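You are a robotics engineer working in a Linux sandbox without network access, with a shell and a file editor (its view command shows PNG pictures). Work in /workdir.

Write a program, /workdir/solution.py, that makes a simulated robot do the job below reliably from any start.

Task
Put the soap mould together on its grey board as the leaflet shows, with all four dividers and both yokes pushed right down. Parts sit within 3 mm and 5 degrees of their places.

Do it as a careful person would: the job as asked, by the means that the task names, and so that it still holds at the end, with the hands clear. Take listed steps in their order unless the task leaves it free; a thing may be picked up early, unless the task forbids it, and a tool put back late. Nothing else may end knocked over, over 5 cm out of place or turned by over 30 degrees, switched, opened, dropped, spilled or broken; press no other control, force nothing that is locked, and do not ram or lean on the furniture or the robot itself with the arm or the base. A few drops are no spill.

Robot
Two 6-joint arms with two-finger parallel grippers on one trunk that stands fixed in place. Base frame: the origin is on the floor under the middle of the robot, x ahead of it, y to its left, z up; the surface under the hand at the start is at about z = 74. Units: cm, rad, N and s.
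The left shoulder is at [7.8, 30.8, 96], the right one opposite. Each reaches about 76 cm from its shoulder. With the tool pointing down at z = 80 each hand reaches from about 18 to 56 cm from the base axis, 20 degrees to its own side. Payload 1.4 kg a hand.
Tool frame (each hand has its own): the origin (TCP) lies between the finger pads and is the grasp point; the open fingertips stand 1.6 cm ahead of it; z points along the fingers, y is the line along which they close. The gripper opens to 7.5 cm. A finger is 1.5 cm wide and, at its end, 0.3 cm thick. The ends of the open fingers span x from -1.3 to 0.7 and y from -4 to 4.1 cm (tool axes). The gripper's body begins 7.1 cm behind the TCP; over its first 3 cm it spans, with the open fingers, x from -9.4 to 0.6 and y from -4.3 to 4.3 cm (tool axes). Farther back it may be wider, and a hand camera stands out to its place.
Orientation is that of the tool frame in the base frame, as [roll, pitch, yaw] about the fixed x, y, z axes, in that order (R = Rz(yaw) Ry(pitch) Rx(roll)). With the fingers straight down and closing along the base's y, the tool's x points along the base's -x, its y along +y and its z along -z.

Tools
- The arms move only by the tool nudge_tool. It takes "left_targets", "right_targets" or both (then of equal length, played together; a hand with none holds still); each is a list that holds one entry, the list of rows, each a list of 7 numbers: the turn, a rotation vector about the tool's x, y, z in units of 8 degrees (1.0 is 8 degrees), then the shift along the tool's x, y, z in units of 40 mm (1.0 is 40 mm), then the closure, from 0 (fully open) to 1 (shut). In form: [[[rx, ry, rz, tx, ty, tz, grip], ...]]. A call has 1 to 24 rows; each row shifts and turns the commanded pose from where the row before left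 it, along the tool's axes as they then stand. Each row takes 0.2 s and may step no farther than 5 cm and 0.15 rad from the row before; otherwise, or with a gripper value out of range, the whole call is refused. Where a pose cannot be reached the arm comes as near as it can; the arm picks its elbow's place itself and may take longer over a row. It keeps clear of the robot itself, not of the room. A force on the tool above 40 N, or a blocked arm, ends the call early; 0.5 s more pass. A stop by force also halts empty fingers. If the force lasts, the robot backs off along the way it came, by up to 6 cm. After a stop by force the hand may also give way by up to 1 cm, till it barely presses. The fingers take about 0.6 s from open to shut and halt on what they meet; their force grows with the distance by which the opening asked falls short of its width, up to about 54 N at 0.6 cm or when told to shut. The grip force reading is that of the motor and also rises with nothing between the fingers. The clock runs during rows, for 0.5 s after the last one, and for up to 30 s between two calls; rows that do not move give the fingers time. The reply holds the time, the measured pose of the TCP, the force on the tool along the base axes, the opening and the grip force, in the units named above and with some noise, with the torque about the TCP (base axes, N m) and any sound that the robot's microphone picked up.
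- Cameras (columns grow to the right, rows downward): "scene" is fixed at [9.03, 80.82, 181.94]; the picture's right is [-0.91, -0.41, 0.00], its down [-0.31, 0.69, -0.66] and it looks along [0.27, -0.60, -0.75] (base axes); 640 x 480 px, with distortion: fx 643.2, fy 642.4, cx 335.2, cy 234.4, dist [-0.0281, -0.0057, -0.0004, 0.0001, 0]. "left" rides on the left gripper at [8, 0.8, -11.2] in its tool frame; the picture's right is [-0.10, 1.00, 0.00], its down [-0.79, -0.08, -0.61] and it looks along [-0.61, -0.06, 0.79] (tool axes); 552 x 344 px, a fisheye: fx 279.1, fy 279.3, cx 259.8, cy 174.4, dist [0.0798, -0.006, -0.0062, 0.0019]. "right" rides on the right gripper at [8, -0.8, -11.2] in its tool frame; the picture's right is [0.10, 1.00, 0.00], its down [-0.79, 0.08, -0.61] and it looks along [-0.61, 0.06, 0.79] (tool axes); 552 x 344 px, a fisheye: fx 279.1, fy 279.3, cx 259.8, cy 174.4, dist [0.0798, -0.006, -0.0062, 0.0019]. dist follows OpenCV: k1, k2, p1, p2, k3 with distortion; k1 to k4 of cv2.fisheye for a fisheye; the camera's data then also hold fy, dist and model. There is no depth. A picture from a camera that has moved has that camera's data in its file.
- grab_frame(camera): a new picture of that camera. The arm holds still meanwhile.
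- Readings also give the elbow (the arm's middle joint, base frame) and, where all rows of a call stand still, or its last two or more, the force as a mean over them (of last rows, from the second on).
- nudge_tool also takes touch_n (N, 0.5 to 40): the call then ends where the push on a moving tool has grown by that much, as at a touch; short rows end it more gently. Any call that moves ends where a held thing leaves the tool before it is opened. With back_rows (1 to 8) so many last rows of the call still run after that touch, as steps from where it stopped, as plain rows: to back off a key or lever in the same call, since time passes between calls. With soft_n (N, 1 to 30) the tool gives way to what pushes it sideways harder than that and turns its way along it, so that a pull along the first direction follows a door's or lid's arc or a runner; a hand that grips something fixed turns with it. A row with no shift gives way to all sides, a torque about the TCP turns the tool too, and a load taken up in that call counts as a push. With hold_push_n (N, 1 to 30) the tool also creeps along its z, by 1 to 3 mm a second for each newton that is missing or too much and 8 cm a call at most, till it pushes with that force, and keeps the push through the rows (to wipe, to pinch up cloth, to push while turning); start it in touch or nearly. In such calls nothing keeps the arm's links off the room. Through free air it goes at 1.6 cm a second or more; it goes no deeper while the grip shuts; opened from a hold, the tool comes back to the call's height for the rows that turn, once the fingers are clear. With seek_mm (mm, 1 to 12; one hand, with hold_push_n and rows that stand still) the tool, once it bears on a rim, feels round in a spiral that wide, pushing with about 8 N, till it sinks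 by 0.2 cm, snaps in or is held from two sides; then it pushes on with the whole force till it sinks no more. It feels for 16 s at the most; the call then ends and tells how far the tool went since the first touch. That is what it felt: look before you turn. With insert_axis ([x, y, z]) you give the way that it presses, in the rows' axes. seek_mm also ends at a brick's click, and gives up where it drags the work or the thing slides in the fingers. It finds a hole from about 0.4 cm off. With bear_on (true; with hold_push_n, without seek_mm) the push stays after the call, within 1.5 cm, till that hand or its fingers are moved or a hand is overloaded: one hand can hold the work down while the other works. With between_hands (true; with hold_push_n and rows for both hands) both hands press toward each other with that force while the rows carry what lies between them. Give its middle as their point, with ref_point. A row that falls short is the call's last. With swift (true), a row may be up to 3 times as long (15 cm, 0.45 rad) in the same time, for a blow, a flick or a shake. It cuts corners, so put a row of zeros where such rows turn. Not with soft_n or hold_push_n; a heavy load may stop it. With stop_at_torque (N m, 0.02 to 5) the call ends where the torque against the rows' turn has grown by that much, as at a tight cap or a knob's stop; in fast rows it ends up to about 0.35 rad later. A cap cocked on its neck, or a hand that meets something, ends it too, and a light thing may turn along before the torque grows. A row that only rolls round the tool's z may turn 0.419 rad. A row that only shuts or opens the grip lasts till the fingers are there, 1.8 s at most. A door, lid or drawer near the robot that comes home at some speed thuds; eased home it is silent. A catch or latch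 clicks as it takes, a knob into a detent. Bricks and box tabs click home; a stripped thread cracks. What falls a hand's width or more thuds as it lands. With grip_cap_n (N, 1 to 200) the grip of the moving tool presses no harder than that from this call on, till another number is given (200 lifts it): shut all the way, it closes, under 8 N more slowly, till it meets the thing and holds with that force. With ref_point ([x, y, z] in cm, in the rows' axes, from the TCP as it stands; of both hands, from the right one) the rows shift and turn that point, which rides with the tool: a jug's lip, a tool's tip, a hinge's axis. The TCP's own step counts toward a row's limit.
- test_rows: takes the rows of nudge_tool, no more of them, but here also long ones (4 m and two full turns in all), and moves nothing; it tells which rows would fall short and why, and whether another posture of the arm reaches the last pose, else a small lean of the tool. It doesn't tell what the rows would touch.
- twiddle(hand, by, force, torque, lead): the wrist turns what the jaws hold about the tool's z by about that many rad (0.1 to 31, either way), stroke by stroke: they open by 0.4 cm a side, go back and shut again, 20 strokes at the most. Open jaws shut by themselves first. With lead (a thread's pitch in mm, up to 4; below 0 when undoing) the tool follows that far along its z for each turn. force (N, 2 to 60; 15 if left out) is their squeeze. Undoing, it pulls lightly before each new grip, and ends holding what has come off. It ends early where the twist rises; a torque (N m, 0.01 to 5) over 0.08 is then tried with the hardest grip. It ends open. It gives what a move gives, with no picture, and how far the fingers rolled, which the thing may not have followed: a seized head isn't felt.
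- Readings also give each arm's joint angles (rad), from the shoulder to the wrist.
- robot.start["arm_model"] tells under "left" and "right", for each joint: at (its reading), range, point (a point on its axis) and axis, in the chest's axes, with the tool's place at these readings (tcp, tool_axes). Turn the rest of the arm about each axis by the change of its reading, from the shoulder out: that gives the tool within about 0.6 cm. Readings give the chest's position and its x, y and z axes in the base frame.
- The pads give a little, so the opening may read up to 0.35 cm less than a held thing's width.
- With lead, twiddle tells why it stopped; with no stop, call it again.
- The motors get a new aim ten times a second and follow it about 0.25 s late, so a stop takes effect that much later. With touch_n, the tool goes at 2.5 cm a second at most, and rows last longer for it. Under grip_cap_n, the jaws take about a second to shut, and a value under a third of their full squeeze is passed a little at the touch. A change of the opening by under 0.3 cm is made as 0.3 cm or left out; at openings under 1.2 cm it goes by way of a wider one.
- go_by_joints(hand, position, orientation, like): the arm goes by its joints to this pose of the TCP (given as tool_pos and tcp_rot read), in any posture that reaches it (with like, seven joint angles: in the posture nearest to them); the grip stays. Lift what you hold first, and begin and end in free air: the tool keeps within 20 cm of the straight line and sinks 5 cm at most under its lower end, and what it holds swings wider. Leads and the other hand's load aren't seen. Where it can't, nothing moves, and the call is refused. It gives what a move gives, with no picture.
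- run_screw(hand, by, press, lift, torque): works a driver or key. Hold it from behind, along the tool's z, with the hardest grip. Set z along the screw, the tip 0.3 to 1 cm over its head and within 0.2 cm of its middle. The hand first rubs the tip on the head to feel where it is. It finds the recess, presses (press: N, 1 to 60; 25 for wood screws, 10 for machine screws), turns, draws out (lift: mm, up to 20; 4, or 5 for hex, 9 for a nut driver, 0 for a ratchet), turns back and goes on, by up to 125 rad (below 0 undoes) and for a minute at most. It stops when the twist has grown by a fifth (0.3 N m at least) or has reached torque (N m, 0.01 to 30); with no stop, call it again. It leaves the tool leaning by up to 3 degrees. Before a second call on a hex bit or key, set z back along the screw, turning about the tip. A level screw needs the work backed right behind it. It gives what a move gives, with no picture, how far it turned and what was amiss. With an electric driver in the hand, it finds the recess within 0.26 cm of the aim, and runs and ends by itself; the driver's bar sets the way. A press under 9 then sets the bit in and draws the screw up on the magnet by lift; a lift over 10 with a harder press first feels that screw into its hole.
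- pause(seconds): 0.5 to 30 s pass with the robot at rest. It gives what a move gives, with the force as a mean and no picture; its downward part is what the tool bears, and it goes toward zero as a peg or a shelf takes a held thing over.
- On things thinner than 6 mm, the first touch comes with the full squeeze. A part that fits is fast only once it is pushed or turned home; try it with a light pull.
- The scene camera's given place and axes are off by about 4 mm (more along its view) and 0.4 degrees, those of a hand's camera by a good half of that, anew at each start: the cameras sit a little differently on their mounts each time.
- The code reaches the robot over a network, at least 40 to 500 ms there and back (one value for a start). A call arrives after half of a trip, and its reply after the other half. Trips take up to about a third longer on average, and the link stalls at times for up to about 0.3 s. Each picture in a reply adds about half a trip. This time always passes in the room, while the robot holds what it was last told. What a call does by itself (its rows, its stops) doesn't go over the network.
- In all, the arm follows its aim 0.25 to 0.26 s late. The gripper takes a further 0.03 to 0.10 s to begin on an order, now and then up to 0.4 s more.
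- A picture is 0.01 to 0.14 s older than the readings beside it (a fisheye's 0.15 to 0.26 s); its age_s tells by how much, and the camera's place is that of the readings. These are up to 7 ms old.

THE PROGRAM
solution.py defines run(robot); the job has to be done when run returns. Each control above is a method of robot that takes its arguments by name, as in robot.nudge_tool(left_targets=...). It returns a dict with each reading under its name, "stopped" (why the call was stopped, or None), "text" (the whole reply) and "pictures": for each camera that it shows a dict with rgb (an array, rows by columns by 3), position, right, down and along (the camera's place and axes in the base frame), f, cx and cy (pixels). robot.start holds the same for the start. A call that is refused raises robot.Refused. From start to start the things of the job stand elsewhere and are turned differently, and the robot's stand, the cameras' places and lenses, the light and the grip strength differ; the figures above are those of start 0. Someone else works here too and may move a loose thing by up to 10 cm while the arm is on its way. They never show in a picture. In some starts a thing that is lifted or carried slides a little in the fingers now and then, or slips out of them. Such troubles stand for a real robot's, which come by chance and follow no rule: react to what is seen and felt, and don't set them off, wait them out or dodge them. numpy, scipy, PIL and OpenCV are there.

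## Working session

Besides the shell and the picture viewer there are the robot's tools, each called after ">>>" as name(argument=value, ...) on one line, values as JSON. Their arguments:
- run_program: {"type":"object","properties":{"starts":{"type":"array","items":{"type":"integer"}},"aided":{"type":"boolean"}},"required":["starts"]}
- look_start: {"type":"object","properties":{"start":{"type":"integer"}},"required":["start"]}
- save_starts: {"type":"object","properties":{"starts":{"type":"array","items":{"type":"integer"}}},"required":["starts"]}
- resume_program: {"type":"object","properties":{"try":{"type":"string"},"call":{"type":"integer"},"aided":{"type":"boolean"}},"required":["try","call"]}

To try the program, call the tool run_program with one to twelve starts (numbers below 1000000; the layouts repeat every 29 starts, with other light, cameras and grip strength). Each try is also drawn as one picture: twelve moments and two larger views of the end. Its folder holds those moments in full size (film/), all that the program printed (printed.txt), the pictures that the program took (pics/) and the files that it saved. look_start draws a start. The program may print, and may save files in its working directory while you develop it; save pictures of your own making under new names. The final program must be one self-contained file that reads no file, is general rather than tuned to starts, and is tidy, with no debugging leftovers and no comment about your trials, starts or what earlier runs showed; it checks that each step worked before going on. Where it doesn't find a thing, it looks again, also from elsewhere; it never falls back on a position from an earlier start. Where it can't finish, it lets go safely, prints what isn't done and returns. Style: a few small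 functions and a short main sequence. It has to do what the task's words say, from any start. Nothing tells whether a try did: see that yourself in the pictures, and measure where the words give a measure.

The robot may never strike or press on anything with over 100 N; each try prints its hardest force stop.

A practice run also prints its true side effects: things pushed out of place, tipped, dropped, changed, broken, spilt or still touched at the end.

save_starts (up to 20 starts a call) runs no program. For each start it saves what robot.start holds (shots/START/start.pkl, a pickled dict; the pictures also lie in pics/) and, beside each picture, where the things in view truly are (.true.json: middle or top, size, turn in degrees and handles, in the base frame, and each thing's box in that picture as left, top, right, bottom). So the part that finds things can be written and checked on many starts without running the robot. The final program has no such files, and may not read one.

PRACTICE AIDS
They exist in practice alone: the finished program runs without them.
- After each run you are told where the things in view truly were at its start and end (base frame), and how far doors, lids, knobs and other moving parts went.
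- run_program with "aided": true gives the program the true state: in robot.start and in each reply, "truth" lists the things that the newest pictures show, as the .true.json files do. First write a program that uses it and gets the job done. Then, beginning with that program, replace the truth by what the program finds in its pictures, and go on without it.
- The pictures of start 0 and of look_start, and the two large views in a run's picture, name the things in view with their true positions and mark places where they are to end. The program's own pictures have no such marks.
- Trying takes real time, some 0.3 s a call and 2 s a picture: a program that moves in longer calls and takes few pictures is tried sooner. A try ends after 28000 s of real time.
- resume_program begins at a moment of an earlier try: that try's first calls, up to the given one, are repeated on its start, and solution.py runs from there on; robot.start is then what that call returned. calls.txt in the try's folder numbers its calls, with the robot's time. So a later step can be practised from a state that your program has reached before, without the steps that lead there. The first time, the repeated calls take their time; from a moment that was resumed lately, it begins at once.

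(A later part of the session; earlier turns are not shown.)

```bash
cd /workdir && cat m/c_belief.py m/f_world.py m/i_choice.py && cat tmp/devlog.py && ./build.sh
```

```text
# ---------------------------------------------------------------- what is known, and how well

def spread(cm, degrees):
    """Standard deviations for a pose: three shifts and three turns."""
    return np.r_[np.broadcast_to(cm, 3), np.broadcast_to(degrees, 3) * DEG]


def neighbours(x):
    """The state, followed by copies of it with a tiny step in each of its numbers."""
    return x + TINY * np.eye(len(x) + 1, len(x), -1)


class Belief:
    """All unknown numbers with their covariance: a Kalman filter's state."""

    def __init__(self):
        self.x, self.P = np.zeros(0), np.zeros((0, 0))

    def add(self, sigma):
        self.x, self.P = np.r_[self.x, 0 * sigma], block_diag(self.P, np.diag(sigma**2))
        return np.arange(len(self.x) - len(sigma), len(self.x))

    def fade(self, at, sigma, keep=0.):
        self.x[at] *= keep
        self.P[at] *= keep
        self.P[:, at] *= keep
        self.loosen(at, sigma * np.sqrt(1 - keep**2))

    def loosen(self, at, sigma):
        self.P[at, at] += sigma**2

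    def observe(self, miss, sigma):
        """Takes in one measurement; miss tells how far states are from it."""
        values = miss(neighbours(self.x))
        slope = (values[1:] - values[0]) / TINY
        gain = self.P @ slope / (slope @ self.P @ slope + sigma**2)
        self.x, self.P = self.x - gain * values[0], self.P - np.outer(gain, slope @ self.P)


class Thing:
    """A body whose pose the pictures refine. While an arm holds it, that pose is in the tool's axes."""

    def __init__(self, belief, shape, pose, sigma, seat=None):
        self.belief, self.shape, self.at = belief, shape, belief.add(sigma)
        self.origin, self.holder, self.seat = pose, None, seat
        self.shown, self.match, self.end_match, self.failures = 0, 0., 0., []

    def reset(self, pose, sigma, holder=None):
        self.origin, self.holder = pose, holder
        self.belief.fade(self.at, sigma)

    def loosen(self, sigma):
        self.belief.loosen(self.at, sigma)

    def own_pose(self, x=None):
        change = twist((self.belief.x if x is None else x)[..., self.at])
        return change @ self.origin if self.holder else self.origin @ change

    def pose(self, x=None):
        return self.holder.tool(x=x) @ self.own_pose(x) if self.holder else self.own_pose(x)


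STANDING = spread((.5, .5, .02), (.2, .1, 3))
FIXED = spread(1e-3, 1e-3)


def findings(picture, scene, reach):
    """Edge points as lines in the picture: owner, own coordinates, line normal, line offset, weight."""
    edges = Edges(picture, scene, range(len(scene)))
    offset, weight = edges.find(picture, reach)
    return edges, (edges.owner, edges.points, edges.normal, (edges.normal * edges.uv).sum(1) + offset, weight)


def misses(picture, poses, lines):
    """How many pixels each point lies off its line, and how that changes with the pose matrix of its owner."""
    owner, points, normal, offset, _ = lines
    points = np.c_[points, np.ones(len(points))]
    spots = np.einsum('nij,nj->ni', poses[owner, :3], points)
    across = (picture.pixels(spots + 1e-4 * np.eye(4, 3, -1)[:, None]) * normal).sum(-1)
    return across[0] - offset, (((across[1:] - across[0]).T / 1e-4)[:, :, None] * points[:, None]).reshape(-1, 12)


def adjust(picture, poses_for, x, prior, lines, scale):
    """Robust Gauss-Newton steps that bring the edge points onto their lines. Gives the state and its information."""
    mean, information = prior
    for _ in range(3):
        poses = poses_for(neighbours(x))
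        slopes = (poses[:, 1:, :3] - poses[:, :1, :3]).reshape(len(poses), len(x), 12) / TINY
        miss, gain = misses(picture, poses[:, 0], lines)
        J = np.zeros((len(miss), len(x)))
        for i in np.unique(lines[0]):
            J[lines[0] == i] = gain[lines[0] == i] @ slopes[i].T
        weight = lines[-1] / (1 + (miss / scale)**2)**2 / max(2 * scale, 1)**2
        H = information + J.T @ (J * weight[:, None])
        x = x - np.linalg.solve(H, information @ (x - mean) + J.T @ (weight * miss))
    return x, H


def fit(picture, shapes, poses_for, x, prior, reach):
    """Fits the state to a picture, from coarse to fine. Also gives, for each shape, the edge points due, the share
    of them that was found, and that share among the short edges across it, which fix it along its length."""
    for reach in [r for r in (30, 20, 12, 6, 3) if r <= reach] + [2, 2]:
        edges, lines = findings(picture, list(zip(shapes, poses_for(x))), reach)
        x, H = adjust(picture, poses_for, x, prior, lines, reach / (2.5 if reach > 3 else 4))
    good = (abs(misses(picture, poses_for(x), lines)[0]) < .8) & (lines[-1] > 0)
    due, found, due_across, found_across = [np.bincount(edges.owner, points & kind, len(shapes))
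                                            for kind in (True, edges.across) for points in (edges.crisp, good)]
    return x, H, due, found / np.maximum(due, 1), (found_across + 2) / (due_across + 2)


# ---------------------------------------------------------------- the table as the robot knows it

TABLE_HEIGHT = 74
TABLE_FRONT = -14  # the table's top reaches at least this far from the board's middle
BODY = np.array([[(-15, 14.5), (-42, 42), (80, 85)], [(-15, 12), (-37, -23), (80, 100)], [(-15, 12), (23, 37), (80, 100)]])
GUARDED = np.array([(-15, 16.8), (-43.8, 43.8), (78, 85.5)])  # the robot keeps its hands out of this box
PARKED_HAND = np.array([(-10, 10), (-6, 6), (-30, 2)])
FIELD_X, FIELD_Y, FIELD_Z = np.arange(-66, 67), np.arange(-40, 41), np.arange(46)


def box_distance(points, box):
    outside = abs(points - box.mean(1)) - (box[:, 1] - box[:, 0]) / 2
    return length(np.maximum(outside, 0)) + np.minimum(outside.max(-1), 0)


class World:
    def __init__(self, robot):
        self.belief = Belief()
        self.stand = Thing(self.belief, None, shift(0, 0, -TABLE_HEIGHT), spread((3, 3, .3), (.01, .01, 5)))
        self.arms = [Arm(robot, name, self.stand) for name in SHOULDERS]
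        self.board = [Thing(self.belief, shape, np.eye(4), FIXED) for shape in (BOARD, PLATE)]
        self.parts, self.last_seen = [], []
        self.set_heights(np.full((len(FIELD_Y), len(FIELD_X)), TALLEST))

    def set_heights(self, heights):
        """Takes the heights of all that isn't part of the job, and keeps the distance to it."""
        solid = FIELD_Z < heights.T[..., None]
        self.heights = heights
        self.field = ndimage.distance_transform_edt(~solid) - ndimage.distance_transform_edt(solid) - .5

    def forget(self, part):
        self.last_seen.append(part.pose()[:3, 3])
        self.parts.remove(part)

    def distance(self, points, arm, ignore=()):
        """From each point to the nearest thing other than this arm and its load."""
        corner = FIELD_X[0], FIELD_Y[0], 0
        room = ndimage.map_coordinates(self.field, (points - corner).T, order=1, mode='nearest')
        boxes = [(self.stand.pose(), box) for box in BODY]
        boxes += [(a.tool(a.rest), PARKED_HAND) for a in self.arms if a is not arm]
        for pose, box in boxes:
            room = np.minimum(room, box_distance(put(inv(pose), points), box))
        low = points[:, Z] < 12
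        boxes = [(np.eye(4), box) for thing in self.board for box in thing.shape.boxes]
        boxes += [(p.pose(), p.shape.bounds) for p in self.parts if not p.holder and p not in ignore]
        near = [box_distance(put(inv(pose), points[low]), box) for pose, box in boxes]
        room[low] = np.min(near + [room[low], points[low, Z]], 0)
        return room

    def learn(self, picture, reach=12, trust=1., start=None):
        """Corrects the arm's model and the poses of all things in view. Tells whether the picture fitted."""
        things, belief, arm = self.board + self.parts, self.belief, picture.arm

        def poses_for(x):
            eye = inv(arm.camera(picture.q, x))
            return np.array([eye @ t.pose(x) for t in things])

        arm.relax(picture.q)
        known = inv(belief.P)
        x, H, due, match, end_match = fit(picture, [t.shape for t in things], poses_for,
                                          belief.x if start is None else start, (belief.x, known), reach)
        for thing, *ratings in zip(things, due, match, end_match):
            thing.shown, thing.match, thing.end_match = ratings
        fitted = due @ match > max(40, .35 * due.sum())
        if fitted:
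            belief.x, belief.P = x, inv(known + trust * (H - known))
        picture.pose = arm.camera(picture.q, belief.x)
        return fitted

    def find_board(self, picture, first):
        """Ties an arm to the board by a picture that shows it. The first one sets the world's axes."""
        arm, start, origin = picture.arm, self.belief.x.copy(), self.stand.origin
        picture.pose = arm.camera(picture.q, start)
        board = spot_board(picture)
        if board is None:
            return False
        away = board[:3, 3] - self.stand.pose()[:3, 3] if first else np.eye(3)[Y]
        board = board @ about(Z, np.pi * (board[:2, Y] @ away[:2] < 0))
        if first:
            self.stand.origin = inv(board) @ origin
        else:
            root = arm.root(start)
            start[arm.footing] = untwist(twist(start[arm.footing]) @ inv(root) @ inv(board) @ root)
        arm.tied = self.learn(picture, 30, .003, start)
        if not arm.tied:
            self.stand.origin = origin
        return arm.tied


# ---------------------------------------------------------------- choosing what to do next

# How far from its near end and how far below its top the fingers may take a part, each with its awkwardness.
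SPOTS = {SIDE: {9: 0, 7.5: .6, 6: 1.2}, END: {4.8: 0, 3.3: .6, 6.2: 5}, LONG: {5.6: 0, 4.3: .6},
         CROSS: {2.4: 0, 1.7: .6}, YOKE: {6: 0, 5: .6}}
DEPTHS = {SIDE: {2: 0, 1.2: 2, .4: 4}, END: {2.2: 0, 1.3: 2, .4: 4}, LONG: {1.2: 0, .6: 2},
          CROSS: {1.2: 0, .6: 2}, YOKE: {.7: 0, 0: 2}}
RELEASE = {SIDE: 1.6, END: 1.6, LONG: 1.2, CROSS: 1.2, YOKE: .35}  # the play between the fingers on letting go
# The heights over its seat at which a part can catch on its way down, and which parts take it.
LEDGES = {SIDE: [1.15], END: [5.5], LONG: [4.7], CROSS: [4.7, 2.25], YOKE: [2.2, 1.2]}
RECEIVERS = {SIDE: None, END: SIDE, LONG: END, CROSS: LONG, YOKE: SIDE}
HOVER, LIFT, SLANT = 5, 5.5, 4 * DEG
# Ways to come down on a part: the hand's sideways lean, the play between the fingers, and how awkward that is.
APPROACHES = [(tip * DEG, play + abs(tip) / 25, abs(tip) / 7 + 4 - 2 * play)
              for play in (2, 1.1) for tip in (0, -10, 10, -20, 20)]
Move = namedtuple('Move', 'cost part arm grasp tip gap goal seat')


def grasps(shape):
    """Tool poses in a part's axes, and how awkward each is."""
    flip, (spot, aside), (depth, shallow), lean = [np.array(column).T for column in zip(
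        *product((0, 180), SPOTS[shape].items(), DEPTHS[shape].items(), range(-20, 41, 5)))]
    tcp = shift(spot - shape.half_length, 0, shape.height - depth)
    return about(Z, flip * DEG) @ tcp @ about(Y, -lean * DEG) @ DOWN, aside + shallow + ((lean - 7) / 15)**2


def tipped(pose, tip):
    """The pose leant about the x axis through its own origin."""
    origin = shift(*np.moveaxis(pose[..., :3, 3], -1, 0))
    return origin @ about(X, tip) @ inv(origin) @ pose


def strain(world, arm, part, tools, rise, play):
    """How hard it is for the hand to be at each of these poses and to rise from it; infinite where it can't."""
    q = arm.joints(np.array([tools, shift(0, 0, rise) @ tools]))
    stretched = np.exp(-((q[..., 2] - ELBOW_BEND) / .45)**2)
    cost = np.where(slack(q) > .04, 3 * np.exp(-slack(q) / .1) + 4 * stretched, np.inf).sum(0)
    fine = np.isfinite(cost)
    room = clearance(world, arm, q[:, fine], hand_balls(2 * part.shape.half_width + play, .75), [part]).min(0)
    cost[fine] += np.where(room > -.5, 3 * np.exp(-room / .4) + 20 * (room < -.05), np.inf)
    return cost


def shelves(world, part):
    """Poses in which a part can stand on the plate while the grip is changed."""
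    poses = np.array([flat(0, y, yaw * DEG, PLATE.height) for y in (0, -2, 2) for yaw in range(-180, 180, 10)])
    ends = put(poses, load_balls(part.shape, shift(0, 0, 0))[:, :3])
    beside = [box_distance(put(inv(p.pose()), ends), p.shape.bounds) for p in world.parts if p.seat is not None]
    return poses[np.min(beside + [6.1 - abs(ends[..., Y])], (0, 2)) > 1.3]


def ways_in(shape, seat):
    """Poses in which a part may be put into its seat, and how awkward each is. A side may lean, for more reach."""
    if shape is SIDE:
        tips = np.array([0, 3, 5, 7])
        return tipped(seat, tips * DEG), .8 * tips
    flips = np.array([0] if shape is END else [0, np.pi])
    return seat @ about(Z, flips), 0 * flips


def moves(world, part, seats):
    """The best first move toward each seat: straight there, or to the plate for a change of grip."""
    shape, arms = part.shape, [arm for arm in world.arms if arm.tied]
    holds, awkward = grasps(shape)

    def strains(tools, rise, play):
        return np.array([strain(world, arm, part, tools, rise, play) for arm in arms])

    picks = np.array([strains(part.pose() @ tipped(holds, tip), HOVER, play) + extra for tip, play, extra in APPROACHES])
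    for failure in part.failures:
        picks[:, arms.index(failure.arm)] += 5 * np.exp(-np.linalg.norm(holds - failure.grasp, axis=(1, 2)))
    take, found, stops = (picks.min(0) + awkward)[:, None], [], None
    for seat in seats:
        goals, extra = ways_in(shape, seat)
        place = np.max([strains(goals[:, None] @ holds @ about(Y, -slant), LEDGES[shape][0] + 1.5, RELEASE[shape])
                        for slant in {0, SLANT * (shape is SIDE)}], 0) + extra[:, None]
        cost = take + place
        if cost.min() > 12 and shape in GROOVED:
            if stops is None:
                stops = shelves(world, part)
                there = strains(stops[:, None] @ holds, HOVER, 2)
            detour = take + there + (there + awkward + place.min(1)[:, None]).min((0, 2))[:, None] + 10
            if detour.size and detour.min() < cost.min():
                cost, goals, seat = detour, stops, None
        a, g, h = np.unravel_index(cost.argmin(), cost.shape)
        tip, play, _ = APPROACHES[picks[:, a, h].argmin()]
        found.append(Move(cost.min(), part, arms[a], holds[h], tip, 2 * shape.half_width + play, goals[g], seat))
    return found


def next_move(world, shape):
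    """The move toward the first free seat, with the loose parts shared out among the free seats in the easiest way."""
    seats = free_seats(world, shape)
    table = [moves(world, p, seats) for p in world.parts if p.shape is shape and p.seat is None]
    if not table:
        raise Trouble(f'the next {shape.name} is not found')
    shares = [[table[i][j] for j, i in enumerate(order)] for order in permutations(range(len(table)))]
    best = min(shares, key=lambda share: sum(min(m.cost, 99) for m in share) + .01 * min(share[0].cost, 99))
    if np.isinf(best[0].cost):
        raise Trouble(f'there is no way to bring the next {shape.name} to its place')
    return best[0]




_notes = []


def note(*a):
    _notes.append('[%d] ' % len(_log.log) + ' '.join(str(v) for v in a))


def describe(m):
    g=m.grasp; lean=np.arcsin(abs(g[X,Z]))*np.sign(g[X,Z]*-g[X,X])/DEG; sh=m.part.shape
    return 'MOVE %s %s%.1f/%d%s%s%s%s c%.0f%s'%(sh.name,m.arm.name[0].upper(),sh.half_length-abs(g[X,3]),round(lean),' t%d'%round(m.tip/DEG) if m.tip else '',' shallow'*int(abs(sh.height-g[Z,3]-max(DEPTHS[sh]))/.6),' tight'*int(m.gap-2*sh.half_width-abs(m.tip/DEG)/25<1.5),' in%d'%round(-m.goal[Y,Z]/DEG) if m.goal[Y,Z] else '',m.cost,'*' if m.seat is None else '')


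class _Log:
    def __init__(s, robot):
        s.robot, s.start, s.log, s.Refused = robot, robot.start, [], robot.Refused
    def __getattr__(s, name):
        def call(**k):
            r = getattr(s.robot, name)(**k)
            s.log.append((name, k, {a: ({c: {d: e for d, e in p.items() if d != 'rgb'} for c, p in b.items()} if a == 'pictures' else b) for a, b in r.items()}))
            if r.get('stopped') or 'out of reach' in r['text']: note('STOPPED', r.get('stopped'), r['text'][:300].replace('\n', ' '))
            return r
        return call


_run, _learn, _states = run, World.learn, []


def _learn2(w, picture, *a, **k):
    before = w.belief.x.copy()
    r = _learn(w, picture, *a, **k)
    if len(w.parts) and w.heights.min() <= 0:
        _states.append(dict(call=len(_log.log), arm=picture.arm.name, ok=r, x0=before, x=w.belief.x.copy(), sd=np.sqrt(np.diag(w.belief.P)), eye=picture.pose,
                            things=[(t.shape.name, t.pose(), t.shown, t.match, bool(t.holder), t.seat) for t in w.board + w.parts]))
    return r


World.learn = _learn2


def run(robot):
    import pickle, traceback, time
    global _log
    np.set_printoptions(precision=2, suppress=True, linewidth=170)
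    _log = _Log(robot); t = time.process_time()
    try:
        _run(_log)
    except Exception:
        note(traceback.format_exc()); print(traceback.format_exc()[-200:])
    print('calls', len(_log.log), 'pictures', sum(c[0] == 'grab_frame' for c in _log.log), 'cpu', round(time.process_time() - t), 'MB', __import__('resource').getrusage(0).ru_maxrss // 1024)
    pickle.dump((robot.start, _log.log), open('log.pkl', 'wb'))
    pickle.dump(_states, open('states.pkl', 'wb'))
    open('notes.txt', 'w').write('\n'.join(_notes) + '\n')
1549 solution.py
```

>>> run_program(starts=[204], aided=true)

```text
start 204: the program ran to its end; ended at 771 s after 488 calls; force stops 0; side effects: none; picture: runs/030_start204/film.png
truly, at the start (base frame, cm): mould side middle [46.1, 13.1, 76.8], turned 6.0 degrees; mould end middle [41.0, -40.5, 76.7], turned 84.0 degrees; yoke middle [43.2, 18.3, 75.5], turned -89.0 degrees; mould side middle [62.1, 25.0, 76.8], turned 6.0 degrees; mould end middle [35.3, -26.7, 76.7], turned 152.0 degrees; yoke middle [35.5, 0.3, 75.5], turned -16.0 degrees; long divider middle [57.0, -28.3, 76.9], turned 0.0 degrees; cross divider middle [57.0, -32.1, 76.9], turned -90.0 degrees; cross divider middle [57.0, -35.9, 76.9], turned -90.0 degrees; cross divider middle [57.0, -39.7, 76.9], turned -90.0 degrees; leaflet middle [72.7, -3.5, 88.7], turned -91.0 degrees
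truly, at the end (base frame, cm): mould side middle [43.7, -7.0, 78.2], turned 90.0 degrees; mould end middle [50.5, 2.8, 78.1], turned 90.0 degrees; yoke middle [50.5, 5.2, 80.2], turned -90.0 degrees; mould side middle [57.3, -6.9, 78.2], turned -90.0 degrees; mould end middle [50.4, -16.7, 78.1], turned -90.0 degrees; yoke middle [50.5, -19.2, 80.2], turned -90.0 degrees; long divider middle [50.5, -7.0, 78.5], turned 90.0 degrees; cross divider middle [50.5, -11.5, 78.5], turned -90.0 degrees; cross divider middle [50.5, -7.0, 78.5], turned -90.0 degrees; cross divider middle [50.5, -2.5, 78.5], turned -90.0 degrees; red coupling middle [35.7, 43.9, 74.9], turned 180.0 degrees; yellow coupling middle [40.7, 43.9, 74.9], turned 180.0 degrees; green coupling middle [45.7, 43.9, 74.9], turned 180.0 degrees; blue coupling middle [50.3, 43.9, 74.9], turned -180.0 degrees; scent can middle [63.7, 38.0, 83.0], turned -90.0 degrees
The mould is together.
calls 488 pictures 115 cpu 77 MB 296
```

```bash
cd /workdir && head -30 runs/030_start204/notes.txt | cut -c1-170; grep -n "MOVE\|GONE\|TROUBLE\|guess" runs/030_start204/notes.txt | cut -c1-150; ls runs/029_start204/pics/*.png | tail -22; cat runs/029_start204/pics/151_right.json | head -c 900; python3 - <<'E'
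import glob,cv2,numpy as np
f=sorted(glob.glob('/workdir/runs/029_start204/pics/*.png'))[-9:]
ims=[cv2.putText(cv2.imread(x),x.split('/')[-1],(5,20),0,.6,(0,255,255),2) for x in f]
cv2.imwrite('/workdir/tmp/a.png',np.vstack([np.hstack(ims[i:i+3]) for i in (0,3,6)]))
E
```

```text
[43] MOVE side L6.0/35 in5 c12
[46]   seen 259.0 0.95 [ 0.03  0.08 -0.02 -0.12 -0.01 -0.17]
[47]   down [ 0.05 -0.08 -0.    0.13  0.04 -0.01]
[51]   load 84.0 0.94 open 1.55 [ 0.  0. -0.  0.  0.  0.] 0.43
[54]   load 80.0 0.9 open 1.55 [-0.03 -0.01 -0.02  0.    0.53  0.02] 0.0
[58]   load 77.0 0.32 open 1.55 [-0.05 -0.01 -0.04  0.1   0.75 -0.03] 0.45
[61]   load 80.0 0.31 open 1.55 [-0.06 -0.01 -0.04  0.13  0.76 -0.03] 0.43
[61]   SLID [-0.02  0.   -0.03 -0.02  2.03 -0.  ] 6 79.0 0.97
[62]     miss [5.31 3.22 5.93 1.59 8.59]
[63]     miss [ 2.06  0.51  0.6  13.5  16.46]
[64]     miss [ 0.59  0.1   1.86 13.31 15.61]
[65]     miss [ 1.83 -2.09 -1.36 16.93 18.92]
[67]   load 80.0 0.49 open 1.55 [-0.08 -0.01 -0.04  0.11  2.8  -0.04] 0.0
[70]   load 79.0 0.51 open 1.55 [-0.08 -0.01 -0.05  0.12  2.8  -0.03] 0.0
[70]     SEEN [ 1.97  0.19  0.11 27.23 30.73]
[71]     miss [ 0.5  -0.85  0.38 16.85 17.45]
[72]     miss [ 1.51  3.51  2.76 10.83 12.3 ]
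[73]     miss [ 0.05  1.29  2.47 18.59 18.3 ]
[74]     miss [-0.43  0.03 -1.45 21.36 20.56]
[76]   load 80.0 0.5 open 1.55 [-0.09 -0.01 -0.03  0.12  2.83 -0.04] 0.0
[76]     SEEN [-0.88 -0.09 -1.55 22.26 21.22]
[77]     miss [-0.71 -0.63  0.   18.25 17.36]
[78]     miss [ 0.16  0.22 -0.51 19.79 19.73]
[79]     miss [-0.54 -1.59 -1.13 17.76 17.34]
[80]     miss [-0.21  0.23 -1.64 20.46 19.93]
[82]   load 80.0 0.51 open 1.55 [-0.09 -0.01 -0.03  0.11  2.82 -0.04] 0.0
[82]     SEEN [-0.13  0.43 -1.66 20.27 19.71]
[84]   hook [ 0.5   0.04 -0.95  6.69  0.83]
[86]   load 59.0 0.46 open 1.55 [-0.09 -0.01 -0.03  0.1   2.9  -0.05] 0.0
[86]   SLID [ 0.01 -0.   -0.    0.03  0.01 -0.03] 6 60.0 0.45
1:[43] MOVE side L6.0/35 in5 c12
35:[91] MOVE side R9.0/20 t-10 c3
60:[126] MOVE end R4.8/-5 t-20 c10
87:[163] MOVE end R4.8/25 c2
137:[221] MOVE long divider R5.6/10 c1
169:[258] MOVE cross divider R2.4/15 c1
212:[297] MOVE cross divider R2.4/15 c1
263:[342] MOVE cross divider R2.4/10 c1
309:[382] MOVE yoke L6.0/15 shallow c4
362:[437] MOVE yoke R6.0/5 shallow c4
runs/029_start204/pics/052_left.png
runs/029_start204/pics/056_left.png
runs/029_start204/pics/062_left.png
runs/029_start204/pics/066_left.png
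runs/029_start204/pics/071_left.png
runs/029_start204/pics/079_left.png
runs/029_start204/pics/086_left.png
runs/029_start204/pics/093_left.png
runs/029_start204/pics/098_left.png
runs/029_start204/pics/104_left.png
runs/029_start204/pics/109_right.png
runs/029_start204/pics/112_right.png
runs/029_start204/pics/116_right.png
runs/029_start204/pics/120_left.png
runs/029_start204/pics/124_left.png
runs/029_start204/pics/129_right.png
runs/029_start204/pics/134_right.png
runs/029_start204/pics/139_right.png
runs/029_start204/pics/146_right.png
runs/029_start204/pics/151_right.png
runs/029_start204/pics/156_right.png
runs/029_start204/pics/161_right.png
{"position": [44.07, -26.85, 87.99], "right": [-0.9937, -0.0828, -0.0759], "down": [-0.1052, 0.448, 0.8878], "along": [-0.0396, 0.8902, -0.4538], "f": 279.1, "cx": 259.8, "cy": 174.4, "fy": 279.3, "dist": [0.0798, -0.006, -0.0062, 0.0019], "model": "fisheye", "age_s": 0.174}
```

View /workdir/tmp/a.png

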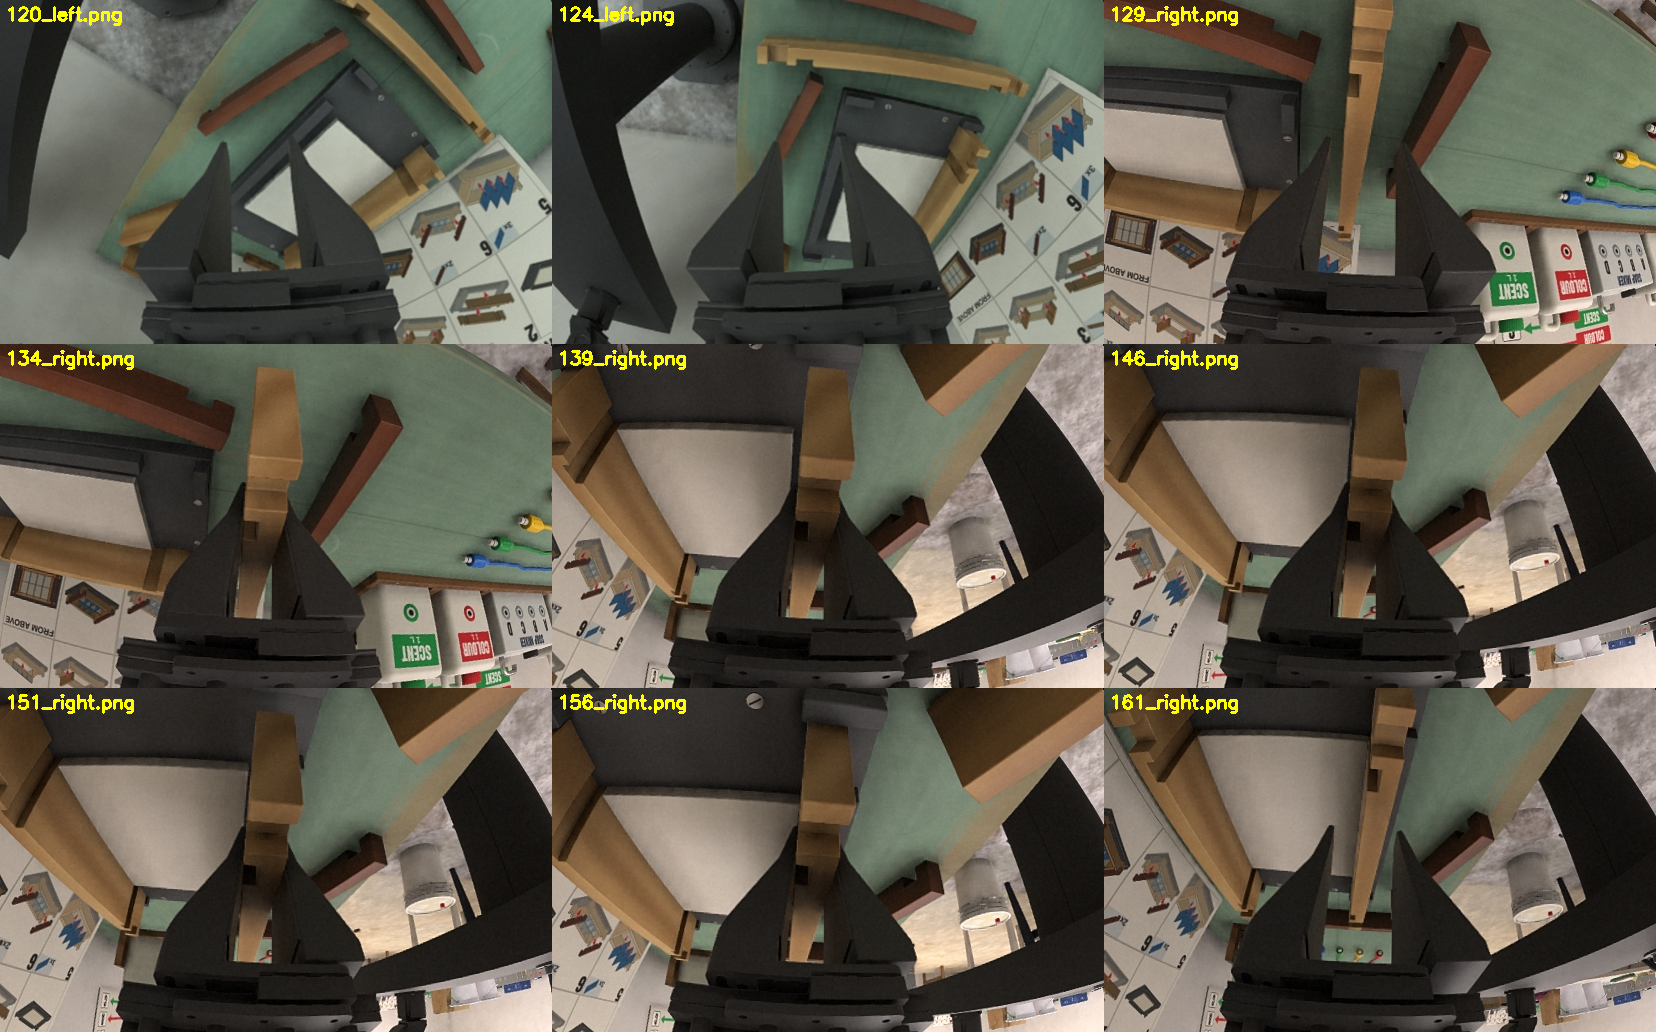

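```bash
cd /workdir && cat tmp/lib.py tmp/replay3.py; cat m/d_arm.py; sed -n 1,96p runs/029_start204/calls.txt | grep grab | tr '\n' ' '
```

```text
import glob,pickle,sys,time,json
for f in sorted(glob.glob('/workdir/m/[a-y]_*.py')): exec(compile(open(f).read(),f,'exec'))
np.set_printoptions(precision=2,suppress=True,linewidth=190)
TRUTH=pickle.load(open('/workdir/tmp/truth.pkl','rb'))
def true_board(s):
    L=[t for t in TRUTH[s%29] if t['name']=='long divider'][0]
    return flat(*L['centre'][:2],L['yaw']*DEG,74)@flat(-6.5,21.4,-90*DEG)
def draw(pic,things,sc=2,poses=None):
    o=cv2.resize(np.clip(255*(pic.rgb[...,::-1]/255.)**.7,0,255).astype(np.uint8),None,fx=sc,fy=sc,interpolation=cv2.INTER_CUBIC)
    scene=[(t.shape,inv(pic.pose)@t.pose()) for t in things] if poses is None else poses
    e=Edges(pic,scene,range(len(scene))); off,w=e.find(pic,2)
    for u,c,ww,f in zip((e.uv+.5)*sc-.5,e.crisp,w,off): cv2.circle(o,tuple(u.round().astype(int)),0,(0,255,0) if ww>0 and abs(f)<.8 else (0,0,255) if c else (255,0,255),-1)
    return o
def mont(ims,cols,f='/workdir/tmp/a.png'):
    ims=list(ims)
    while len(ims)%cols: ims.append(ims[0]*0)
    cv2.imwrite(f,np.vstack([np.hstack(ims[i:i+cols]) for i in range(0,len(ims),cols)]))
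def shots_of(run):
    d=glob.glob(f'/workdir/runs/{run}')[0]; st,L=pickle.load(open(d+'/log.pkl','rb')); fs=[f for f in sorted(glob.glob(d+'/pics/*.png'),key=lambda f:int(f.split('/')[-1].split('_')[0])) if '/000_' not in f]
    out=[]; last=st
    for n,k,r in L:
        if n=='grab_frame':
            f=fs[len(out)]; r['pictures'][k['camera']]['rgb']=cv2.imread(f)[...,::-1].copy(); out.append((k['camera'],last,r,f))
        elif 'right_tool_pos' in r: last=r
    return st,out,L
def replay_survey(run,n=99):
    st,S,L=shots_of(run)
    class R: start=st
    w=World(R); P=[]; seen=set()
    for h,last,r,f in S[:n]:
        a=[a for a in w.arms if a.name==h][0]; a.read(last); p=Picture(r['pictures'][h],a); p.shot=r['pictures'][h]
        if h not in seen:
            ok=w.find_board(p,not seen); seen.add(h)
        else: ok=w.learn(p,20,.01)
        p.ok=ok; p.stat=[(int(t.shown),round(float(t.match),2)) for t in w.board]; P.append(p)
    return w,P
KIND={'mould side':(SIDE,180),'mould end':(END,90),'yoke':(YOKE,90),'long divider':(LONG,0),'cross divider':(CROSS,90)}
def true_parts(s,truth=None):
    B=inv(true_board(s)); return [(KIND[t['name']][0],B@flat(*t['centre'][:2],(t['yaw']+KIND[t['name']][1])*DEG,t['foot_top_z'][0])) for t in truth or TRUTH[s%29] if t['name'] in KIND]
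def reading(st,r,h):
    T=shift(*r[h+'_tool_pos']); T[:3,:3]=Rotation.from_euler('xyz',r[h+'_tcp_rot']).as_matrix()
    return inv(shift(*np.add(SHOULDERS[h],st['chest position'])))@T
def track(run):
    """per call: name, hand, aims (rows), q, reply"""
    st,L=pickle.load(open(glob.glob(f'/workdir/runs/{run}')[0]+'/log.pkl','rb')); A={h:reading(st,st,h) for h in SHOULDERS}; out=[]; last=None
    for i,(n,k,r) in enumerate(L):
        if n=='nudge_tool':
            h=[h for h in SHOULDERS if h+'_targets' in k][0]; aims=[A[h]]
            for row in k[h+'_targets'][0]: aims.append(aims[-1]@twist(np.r_[np.array(row[3:6])*4,np.array(row[:3])*8*DEG]))
            A[h]=aims[-1]; last=h,backward(np.array(aims))
        elif n=='go_by_joints':
            h=k['hand']; A[h]=reading(st,{h+'_tool_pos':k['position'],h+'_tcp_rot':k['orientation']},h); last=h,backward(np.array([A[h]]*2))
        elif n!='pause' or last is None: continue
        out.append((i+1,n,last[0],last[1],backward(reading(st,r,last[0])),r))
    return out
def jac(q):
    T=forward(q); D=forward(q+1e-6*np.eye(6)); return np.c_[(D[:,:3,3]-T[:3,3])/100,Rotation.from_matrix(D[:,:3,:3]@T[:3,:3].T).as_rotvec()].T/1e-6
SHAPES={s.name:s for s in (BOARD,PLATE,SIDE,END,LONG,CROSS,YOKE)}
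def states_of(run):
    """(state, picture) for each learn after the survey"""
    st,S,L=shots_of(run); d=glob.glob(f'/workdir/runs/{run}')[0]
    class R: start=st
    w=World(R); calls=[i+1 for i,c in enumerate(L) if c[0]=='grab_frame']
    for s in pickle.load(open(d+'/states.pkl','rb')):
        if s['call'] not in calls: continue
        h,last,r,f=S[calls.index(s['call'])]; a=[a for a in w.arms if a.name==h][0]; a.read(last)
        def pic(r=r,a=a,h=h,s=s,last=last):
            a.read(last); p=Picture(r['pictures'][h],a); p.pose=s['eye']; return p
        s['truth']=r.get('truth'); s['scene']=[(SHAPES[t[0]],inv(s['eye'])@t[1]) for t in s['things']]
        yield s,pic
"""replay3.py RUN call... : snapshots (world, picture) just before the first learn on these calls"""
import sys,glob,pickle,cv2,os,copy
import numpy as np
RUN=sys.argv[1]; d=f"/workdir/runs/{RUN}"; want=set(map(int,sys.argv[2:]))
src=open(d+'/solution.py').read(); tail=src.split('\n_pass, _forced')
exec(src.split('\n_notes = []')[0]); note=lambda *a:None; describe=lambda m:''
if len(tail)>1: exec('_pass, _forced'+tail[1])
st,L=pickle.load(open(d+'/log.pkl','rb')); fs=[f for f in sorted(glob.glob(d+'/pics/*.png'),key=lambda f:int(f.split('/')[-1].split('_')[0])) if '/000_' not in f]
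class R:
    start=st; i=0; k=0; Refused=KeyError
    def __getattr__(s,name):
        if name.startswith('__'): raise AttributeError(name)
        def call(**kw):
            while name!='grab_frame' and L[R.i][0] not in (name,'grab_frame'): R.i+=1
            if name!='grab_frame' and L[R.i][0]=='grab_frame': return L[R.i-1][2]
            n,k,r=L[R.i]; R.i+=1; assert n==name,(R.i,n,name)
            if n=='grab_frame':
                r['pictures'][k['camera']]['rgb']=cv2.imread(fs[R.k])[...,::-1].copy(); R.k+=1
            return r
        return call
_learn=World.learn
def learn(world,picture,*a,**k):
    if R.i in want:
        want.remove(R.i); rs=[x.robot for x in world.arms]; f=world.field; world.field=None; fl=[p.failures for p in world.parts]
        for x in world.arms: x.robot=None
        for p in world.parts: p.failures=[]
        pickle.dump((world,picture),open(f'/workdir/tmp/snap_{RUN}_{R.i}.pkl','wb')); print('snap',RUN,R.i)
        for p,x in zip(world.parts,fl): p.failures=x
        for x,r in zip(world.arms,rs): x.robot=r
        world.field=f
        if not want: sys.exit()
    return _learn(world,picture,*a,**k)
World.learn=learn
try: run(R())
except Exception as e: print('ERR',RUN,repr(e))
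# ---------------------------------------------------------------- an arm

FLEX = spread(.08, .2)
LAG = np.array([.3, .9, .6, .55, .52, .5]) * DEG  # how far friction keeps each moving joint behind its aim


class Arm:
    """Moves one arm, and maps its joint readings to where its tool truly is."""

    def __init__(self, robot, name, stand):
        self.robot, self.name, self.stand, self.belief = robot, name, stand, stand.belief
        self.shoulder = shift(*np.add(SHOULDERS[name], robot.start['chest position']))
        self.offsets = self.belief.add(np.full(6, 3 * DEG))
        self.sag = self.belief.add(np.array([.9, .3]) * DEG)
        self.footing = self.belief.add(spread(1, 1.2))
        self.mounting = self.belief.add(spread(.2, .25))
        self.flex = self.belief.add(FLEX)
        self.skew = self.belief.add(np.array([.15]))
        self.read(robot.start)
        self.mount = inv(self.shoulder @ forward(self.q)) @ camera_pose(robot.start['pictures'][name])
        self.rest = backward(about(Z, 15 * DEG * (name == 'left')) @ shift(20, 0, 5) @ DOWN)
        self.aim, self.lead, self.q_seen = self.q, 0, self.q
        self.gap, self.load, self.tied = WIDE, None, False

    def root(self, x):
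        return self.stand.pose(x) @ self.shoulder @ twist(x[..., self.footing])

    def errors(self, q, x):
        levers = FOREARM * np.sin(q[..., 1] + q[..., 2] - ELBOW_BEND), UPPER_ARM * np.sin(q[..., 1])
        sag = x[..., self.sag] * np.stack([sum(levers) / 40 - 1, levers[0] / 20 - 1], -1)
        return x[..., self.offsets] + sag @ np.eye(2, 6, 1)

    def give(self, x):
        return twist(x[..., self.flex] + x[..., self.skew] * np.eye(6)[Y])

    def tool(self, q=None, x=None):
        q, x = self.q if q is None else q, self.belief.x if x is None else x
        return self.root(x) @ forward(q + self.errors(q, x)) @ self.give(x)

    def camera(self, q, x):
        return self.tool(q, x) @ self.mount @ twist(x[..., self.mounting])

    def joints(self, tool):
        """The readings at which the tool truly has this pose."""
        x = self.belief.x
        true = backward(inv(self.root(x)) @ tool @ inv(self.give(x)))
        return true - self.errors(true - self.errors(true, x), x)

    def read(self, reply):
        tool = shift(*reply[self.name + '_tool_pos'])
        tool[:3, :3] = Rotation.from_euler('xyz', reply[self.name + '_tcp_rot']).as_matrix()
        self.q, self.opening = backward(inv(self.shoulder) @ tool, 2), reply[self.name + '_gripper_width']

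    def play(self, aims):
        """Commands these joint angles, one a row."""
        for first in range(0, len(aims), 24):
            batch = np.vstack([self.aim, aims[first:first + 24]])
            steps = untwist(inv(forward(batch[:-1])) @ forward(batch[1:]))
            rows = np.c_[steps[:, 3:] / (8 * DEG), steps[:, :3] / 4, np.full(len(steps), 1 - self.gap / WIDE)]
            try:
                reply = self.robot.nudge_tool(**{self.name + '_targets': [rows.tolist()]})
            except self.robot.Refused as refusal:
                raise Trouble(f'the {self.name} arm refused a move') from refusal
            self.aim = batch[-1]
            self.read(reply)
            if reply['stopped'] or 'out of reach' in reply['text']:
                self.resume()
                raise Trouble(f'the {self.name} arm was stopped')

    def resume(self):
        """After a stop the commanded pose is unknown; an absolute move to where the tool is makes it known."""
        self.aim, tool = self.q, self.shoulder @ forward(self.q)
        position, orientation = tool[:3, 3].tolist(), Rotation.from_matrix(tool[:3, :3]).as_euler('xyz').tolist()
        with suppress(self.robot.Refused):
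            self.read(self.robot.go_by_joints(hand=self.name, position=position, orientation=orientation))

    def follow(self, path, pace=3., free=True):
        """Runs through these joint readings at this many cm a row, leading each joint by its lag.
        What the joints then miss in free air is taken partly as an error of the command."""
        aims, start = [self.aim], self.q
        for goal in path:
            way = np.clip((goal - start) / (.1 * DEG), -1, 1)
            self.lead = LAG * way + .5 * self.lead * (1 - abs(way))
            if abs(start + self.lead - aims[-1]).max() > .3 * DEG:
                aims.extend(stride(aims[-1], start + self.lead, 4))
            aims.extend(stride(start + self.lead, goal + self.lead, pace))
            start = goal
        self.play(np.array(aims[1:]))
        miss = untwist(inv(forward(start)) @ forward(self.q)) / spread(.6, 1.2)
        self.aim = self.aim + .4 * free * (self.q - start) / max(1, length(miss))

    def glide(self, *tools, pace=1., free=True):
        """Moves the tool through these poses along straight lines."""
        poses = [self.tool()]
        for tool in tools:
            step = untwist(inv(poses[-1]) @ tool)
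            poses.extend(poses[-1] @ twist(np.linspace(0, 1, int(length(step[:3]) / 1.2) + 2)[1:, None] * step))
        path = self.joints(np.array(poses[1:]))
        if slack(path).min() < -.03:
            raise Trouble(f'the {self.name} arm does not reach')
        self.follow(path, pace, free)

    def rise(self, height):
        """Lifts the tool straight up, as far as it reaches."""
        tools = shift(0, 0, np.linspace(0, height, 21)) @ self.tool()
        self.glide(tools[max(0, np.cumprod(slack(self.joints(tools)) > .01).sum() - 1)])

    def set_gap(self, gap):
        self.gap = gap
        self.follow([self.q], free=False)

    def picture(self):
        self.read(self.robot.pause(seconds=.5))
        return Picture(self.robot.grab_frame(camera=self.name)['pictures'][self.name], self)

    def relax(self, q):
        """What a picture told about the arm's flex holds less the farther the arm has moved since."""
        self.belief.fade(self.flex, FLEX, np.exp(-length(q - self.q_seen) / .5 - .002))
        self.q_seen = q


def stride(start, goal, pace):
    """Joint angles from start (left out) to goal, at most this many cm (or 2 degrees for each cm) apart."""
    fine = forward(np.linspace(start, goal, 9))
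    steps = untwist(inv(fine[:-1]) @ fine[1:])
    count = np.ceil(8 * max(length(steps[:, :3]).max(), length(steps[:, 3:]).max() / (2 * DEG), 1e-6) / pace)
    return np.linspace(start, goal, int(count) + 1)[1:]


2 1.3 s grab_frame 6 8.4 s grab_frame 9 12.2 s grab_frame 12 16.2 s grab_frame 15 20.5 s grab_frame 18 24.1 s grab_frame 21 28.7 s grab_frame 24 33.8 s grab_frame 28 42.5 s grab_frame 31 47.1 s grab_frame 34 51.2 s grab_frame 37 55.3 s grab_frame 40 59.1 s grab_frame 43 63.6 s grab_frame 46 88.6 s grab_frame 51 96.6 s grab_frame 54 99.3 s grab_frame 58 108.2 s grab_frame 64 120.0 s grab_frame 70 129.4 s grab_frame 76 138.0 s grab_frame 80 145.8 s grab_frame 85 152.5 s grab_frame 89 163.2 s grab_frame 92 165.8 s grab_frame 95 171.4 s grab_frame 
```

```bash
cd /workdir && cat m/g_plan.py; sed -n 30,36p runs/030_start204/notes.txt | cut -c1-170
```

```text
# ---------------------------------------------------------------- planning motions

def hand_balls(gap, step):
    """The hand as balls (x, y, z, radius) in the tool's axes, with their safety margins."""
    balls = []
    for z in np.arange(1.6, -6, -2 * step):
        x0, thick = [np.interp(-z, -FINGER[:, 0], FINGER[:, i]) for i in (1, 2)]
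        balls += [(x, side * (gap / 2 + thick), z, .1) for side in (-1, 1)
                  for x in np.linspace(x0, .6, 2 + int((.6 - x0) / step / (1 if z > -2 else 2)))]
    balls += [(x, y, -8, 1.8) for x in (-8.5, -4.4, -.3) for y in (-3.5, 0, 3.5)]
    balls += [(8.3, 0, -11.6, 2.5), (4, 0, -12, 1.5), (-4.4, 0, -12, 4), (-4.4, 0, -16.6, 3.8)]
    return np.array(balls)


WRIST_BALLS = np.array([(3.5, 0, 0, 3.8), (6.5, 0, 0, 3.8), (0, 0, WRIST, 4.5)])


def load_balls(shape, pose):
    xs = np.linspace(-1, 1, int(shape.half_length) + 2) * shape.half_length
    corners = np.array(list(product(xs, [0], (.6, shape.height - .6))))
    return np.c_[put(pose, corners), np.full(len(corners), .8)]


def clearance(world, arm, q, balls, ignore=()):
    """The room that the hand has at each of these joint readings; -9 where it cannot be there."""
    room, fine = np.full(q.shape[:-1], -9.), slack(q) > -.02
    if fine.any():
        q, x = q[fine], world.belief.x
        wrist = arm.root(x) @ wrist_pose(q + arm.errors(q, x))
        centres = np.hstack([put(arm.tool(q), balls[:, :3]), put(wrist, WRIST_BALLS[:, :3])])
        distance = world.distance(centres.reshape(-1, 3), arm, ignore).reshape(len(q), -1)
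        guard = box_distance(put(arm.shoulder @ forward(q), balls[:, :3]), GUARDED) - balls[:, 3]
        room[fine] = np.c_[distance - np.r_[balls[:, 3], WRIST_BALLS[:, 3]], 2 * guard].min(1)
    return room


def route(world, arm, start, goal, balls):
    """Joint readings that lead from start to goal through two turning points, with as much room as can be found."""
    ends, random = np.array([start, goal]), np.random.default_rng(0)
    tools, outward = forward(ends), np.c_[np.cos(ends[:, 0]), np.sin(ends[:, 0])]
    fractions = np.linspace(0, 1, 9)[1:, None, None, None]

    def rate(choices):
        """A choice moves each end inward and upward, and some way toward the other end."""
        inward, up, toward = np.moveaxis(choices, -1, 0)
        vias = backward(shift(-inward * outward[:, 0], -inward * outward[:, 1], up) @ tools)
        vias += toward[..., None] * np.array([vias[:, 1], vias[:, 0]]).swapaxes(0, 1) - toward[..., None] * vias
        points = np.concatenate([np.tile(start, (len(vias), 1, 1)), vias, np.tile(goal, (len(vias), 1, 1))], 1)
        legs = np.diff(points, axis=1)
        middle = points[:, 1] + np.linspace(0, 1, 17)[:, None, None] * legs[:, 1]
        samples = np.vstack([(points[:, :3:2] + fractions * legs[:, ::2]).swapaxes(1, 2).reshape(16, -1, 6), middle])
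        room = clearance(world, arm, samples, balls)
        cost = np.exp(-room / .7).sum(0) + .3 * np.nansum(length(legs), 1) + .05 * up.sum(1)
        return cost, room.min(0), points[:, 1:]

    best = np.array([(0, 0, .3)] * 2)
    cost, room, path = [v[0] for v in rate(best[None])]
    for scale in (1, .6, .35) if room < 2.5 else ():
        choices = best + scale * random.normal((2, 3, -.1), (5, 4, .15), (40, 2, 3))
        choices[..., 2] = np.clip(choices[..., 2], 0, .5)
        costs, rooms, paths = rate(choices)
        if costs.min() < cost:
            cost, room, path, best = [v[costs.argmin()] for v in (costs, rooms, paths, choices)]
    return path, room


def travel(world, arm, goal):
    if slack(goal) < -.03:
        raise Trouble(f'the {arm.name} arm does not reach')
    balls = hand_balls(arm.gap, 1.5)
    if arm.load:
        balls = np.vstack([balls, load_balls(arm.load.shape, arm.load.own_pose())])
    path, room = route(world, arm, arm.q, goal, balls)
    if room < min(0, clearance(world, arm, np.array([arm.q, goal]), balls).min()) - .3:
        raise Trouble(f'no free way for the {arm.name} arm')
    arm.follow(path, 2.5 if arm.load else 4)


def viewpoint(world, arm, target, distance, turn=0.):
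    """Joint readings from which the camera sees the target beyond the fingers, or None."""
    farther, lean, aside = np.array(list(product((1, 1.15, 1.3, 1.5), range(-20, 51, 5), range(-60, 61, 20)))).T
    way = target - arm.root(world.belief.x)[:3, 3]
    sight = about(Y, -20 * DEG)
    tools = (shift(*target) @ about(Z, np.arctan2(way[Y], way[X]) + turn + aside * DEG) @ about(Y, -lean * DEG) @ sight
             @ shift(0, 0, distance * farther) @ inv(sight) @ DOWN @ shift(*-arm.mount[:3, 3]))
    q = arm.joints(tools)
    cost = abs(lean) / 20 + 4 * farther + abs(aside) / 40
    cost[(slack(q) < .05) | (clearance(world, arm, q, hand_balls(WIDE, 1.5)) < .7)] = np.inf
    return q[cost.argmin()] if np.isfinite(cost.min()) else None


def park(world, *arms):
    for arm in arms:
        if length(arm.q - arm.rest) > .2:
            travel(world, arm, arm.rest)


def call_up(world, arm, goal):
    """Takes the other arm out of the way, then sends this one to its goal."""
    park(world, *[other for other in world.arms if other is not arm])
    travel(world, arm, goal)


[86]   SLID [ 0.01 -0.   -0.    0.03  0.01 -0.03] 6 60.0 0.45
[86]   DIP 1.15 [ 0.24  0.49 -0.16  6.4   0.61] 0 0
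[87]   sink -0.7 [-2.1   1.59  0.4   5.35  0.57]
[87]   DOWN [-2.1   1.59  0.4   5.35  0.57]
[91]   LEFT side 191.0 0.95 [ 0.49 -0.35 -0.12  0.07  0.28 -0.01]
[91] MOVE side R9.0/20 t-10 c3
[95]   seen 327.0 0.93 [ 0.05  0.07 -0.    0.1  -0.06  0.29]
```

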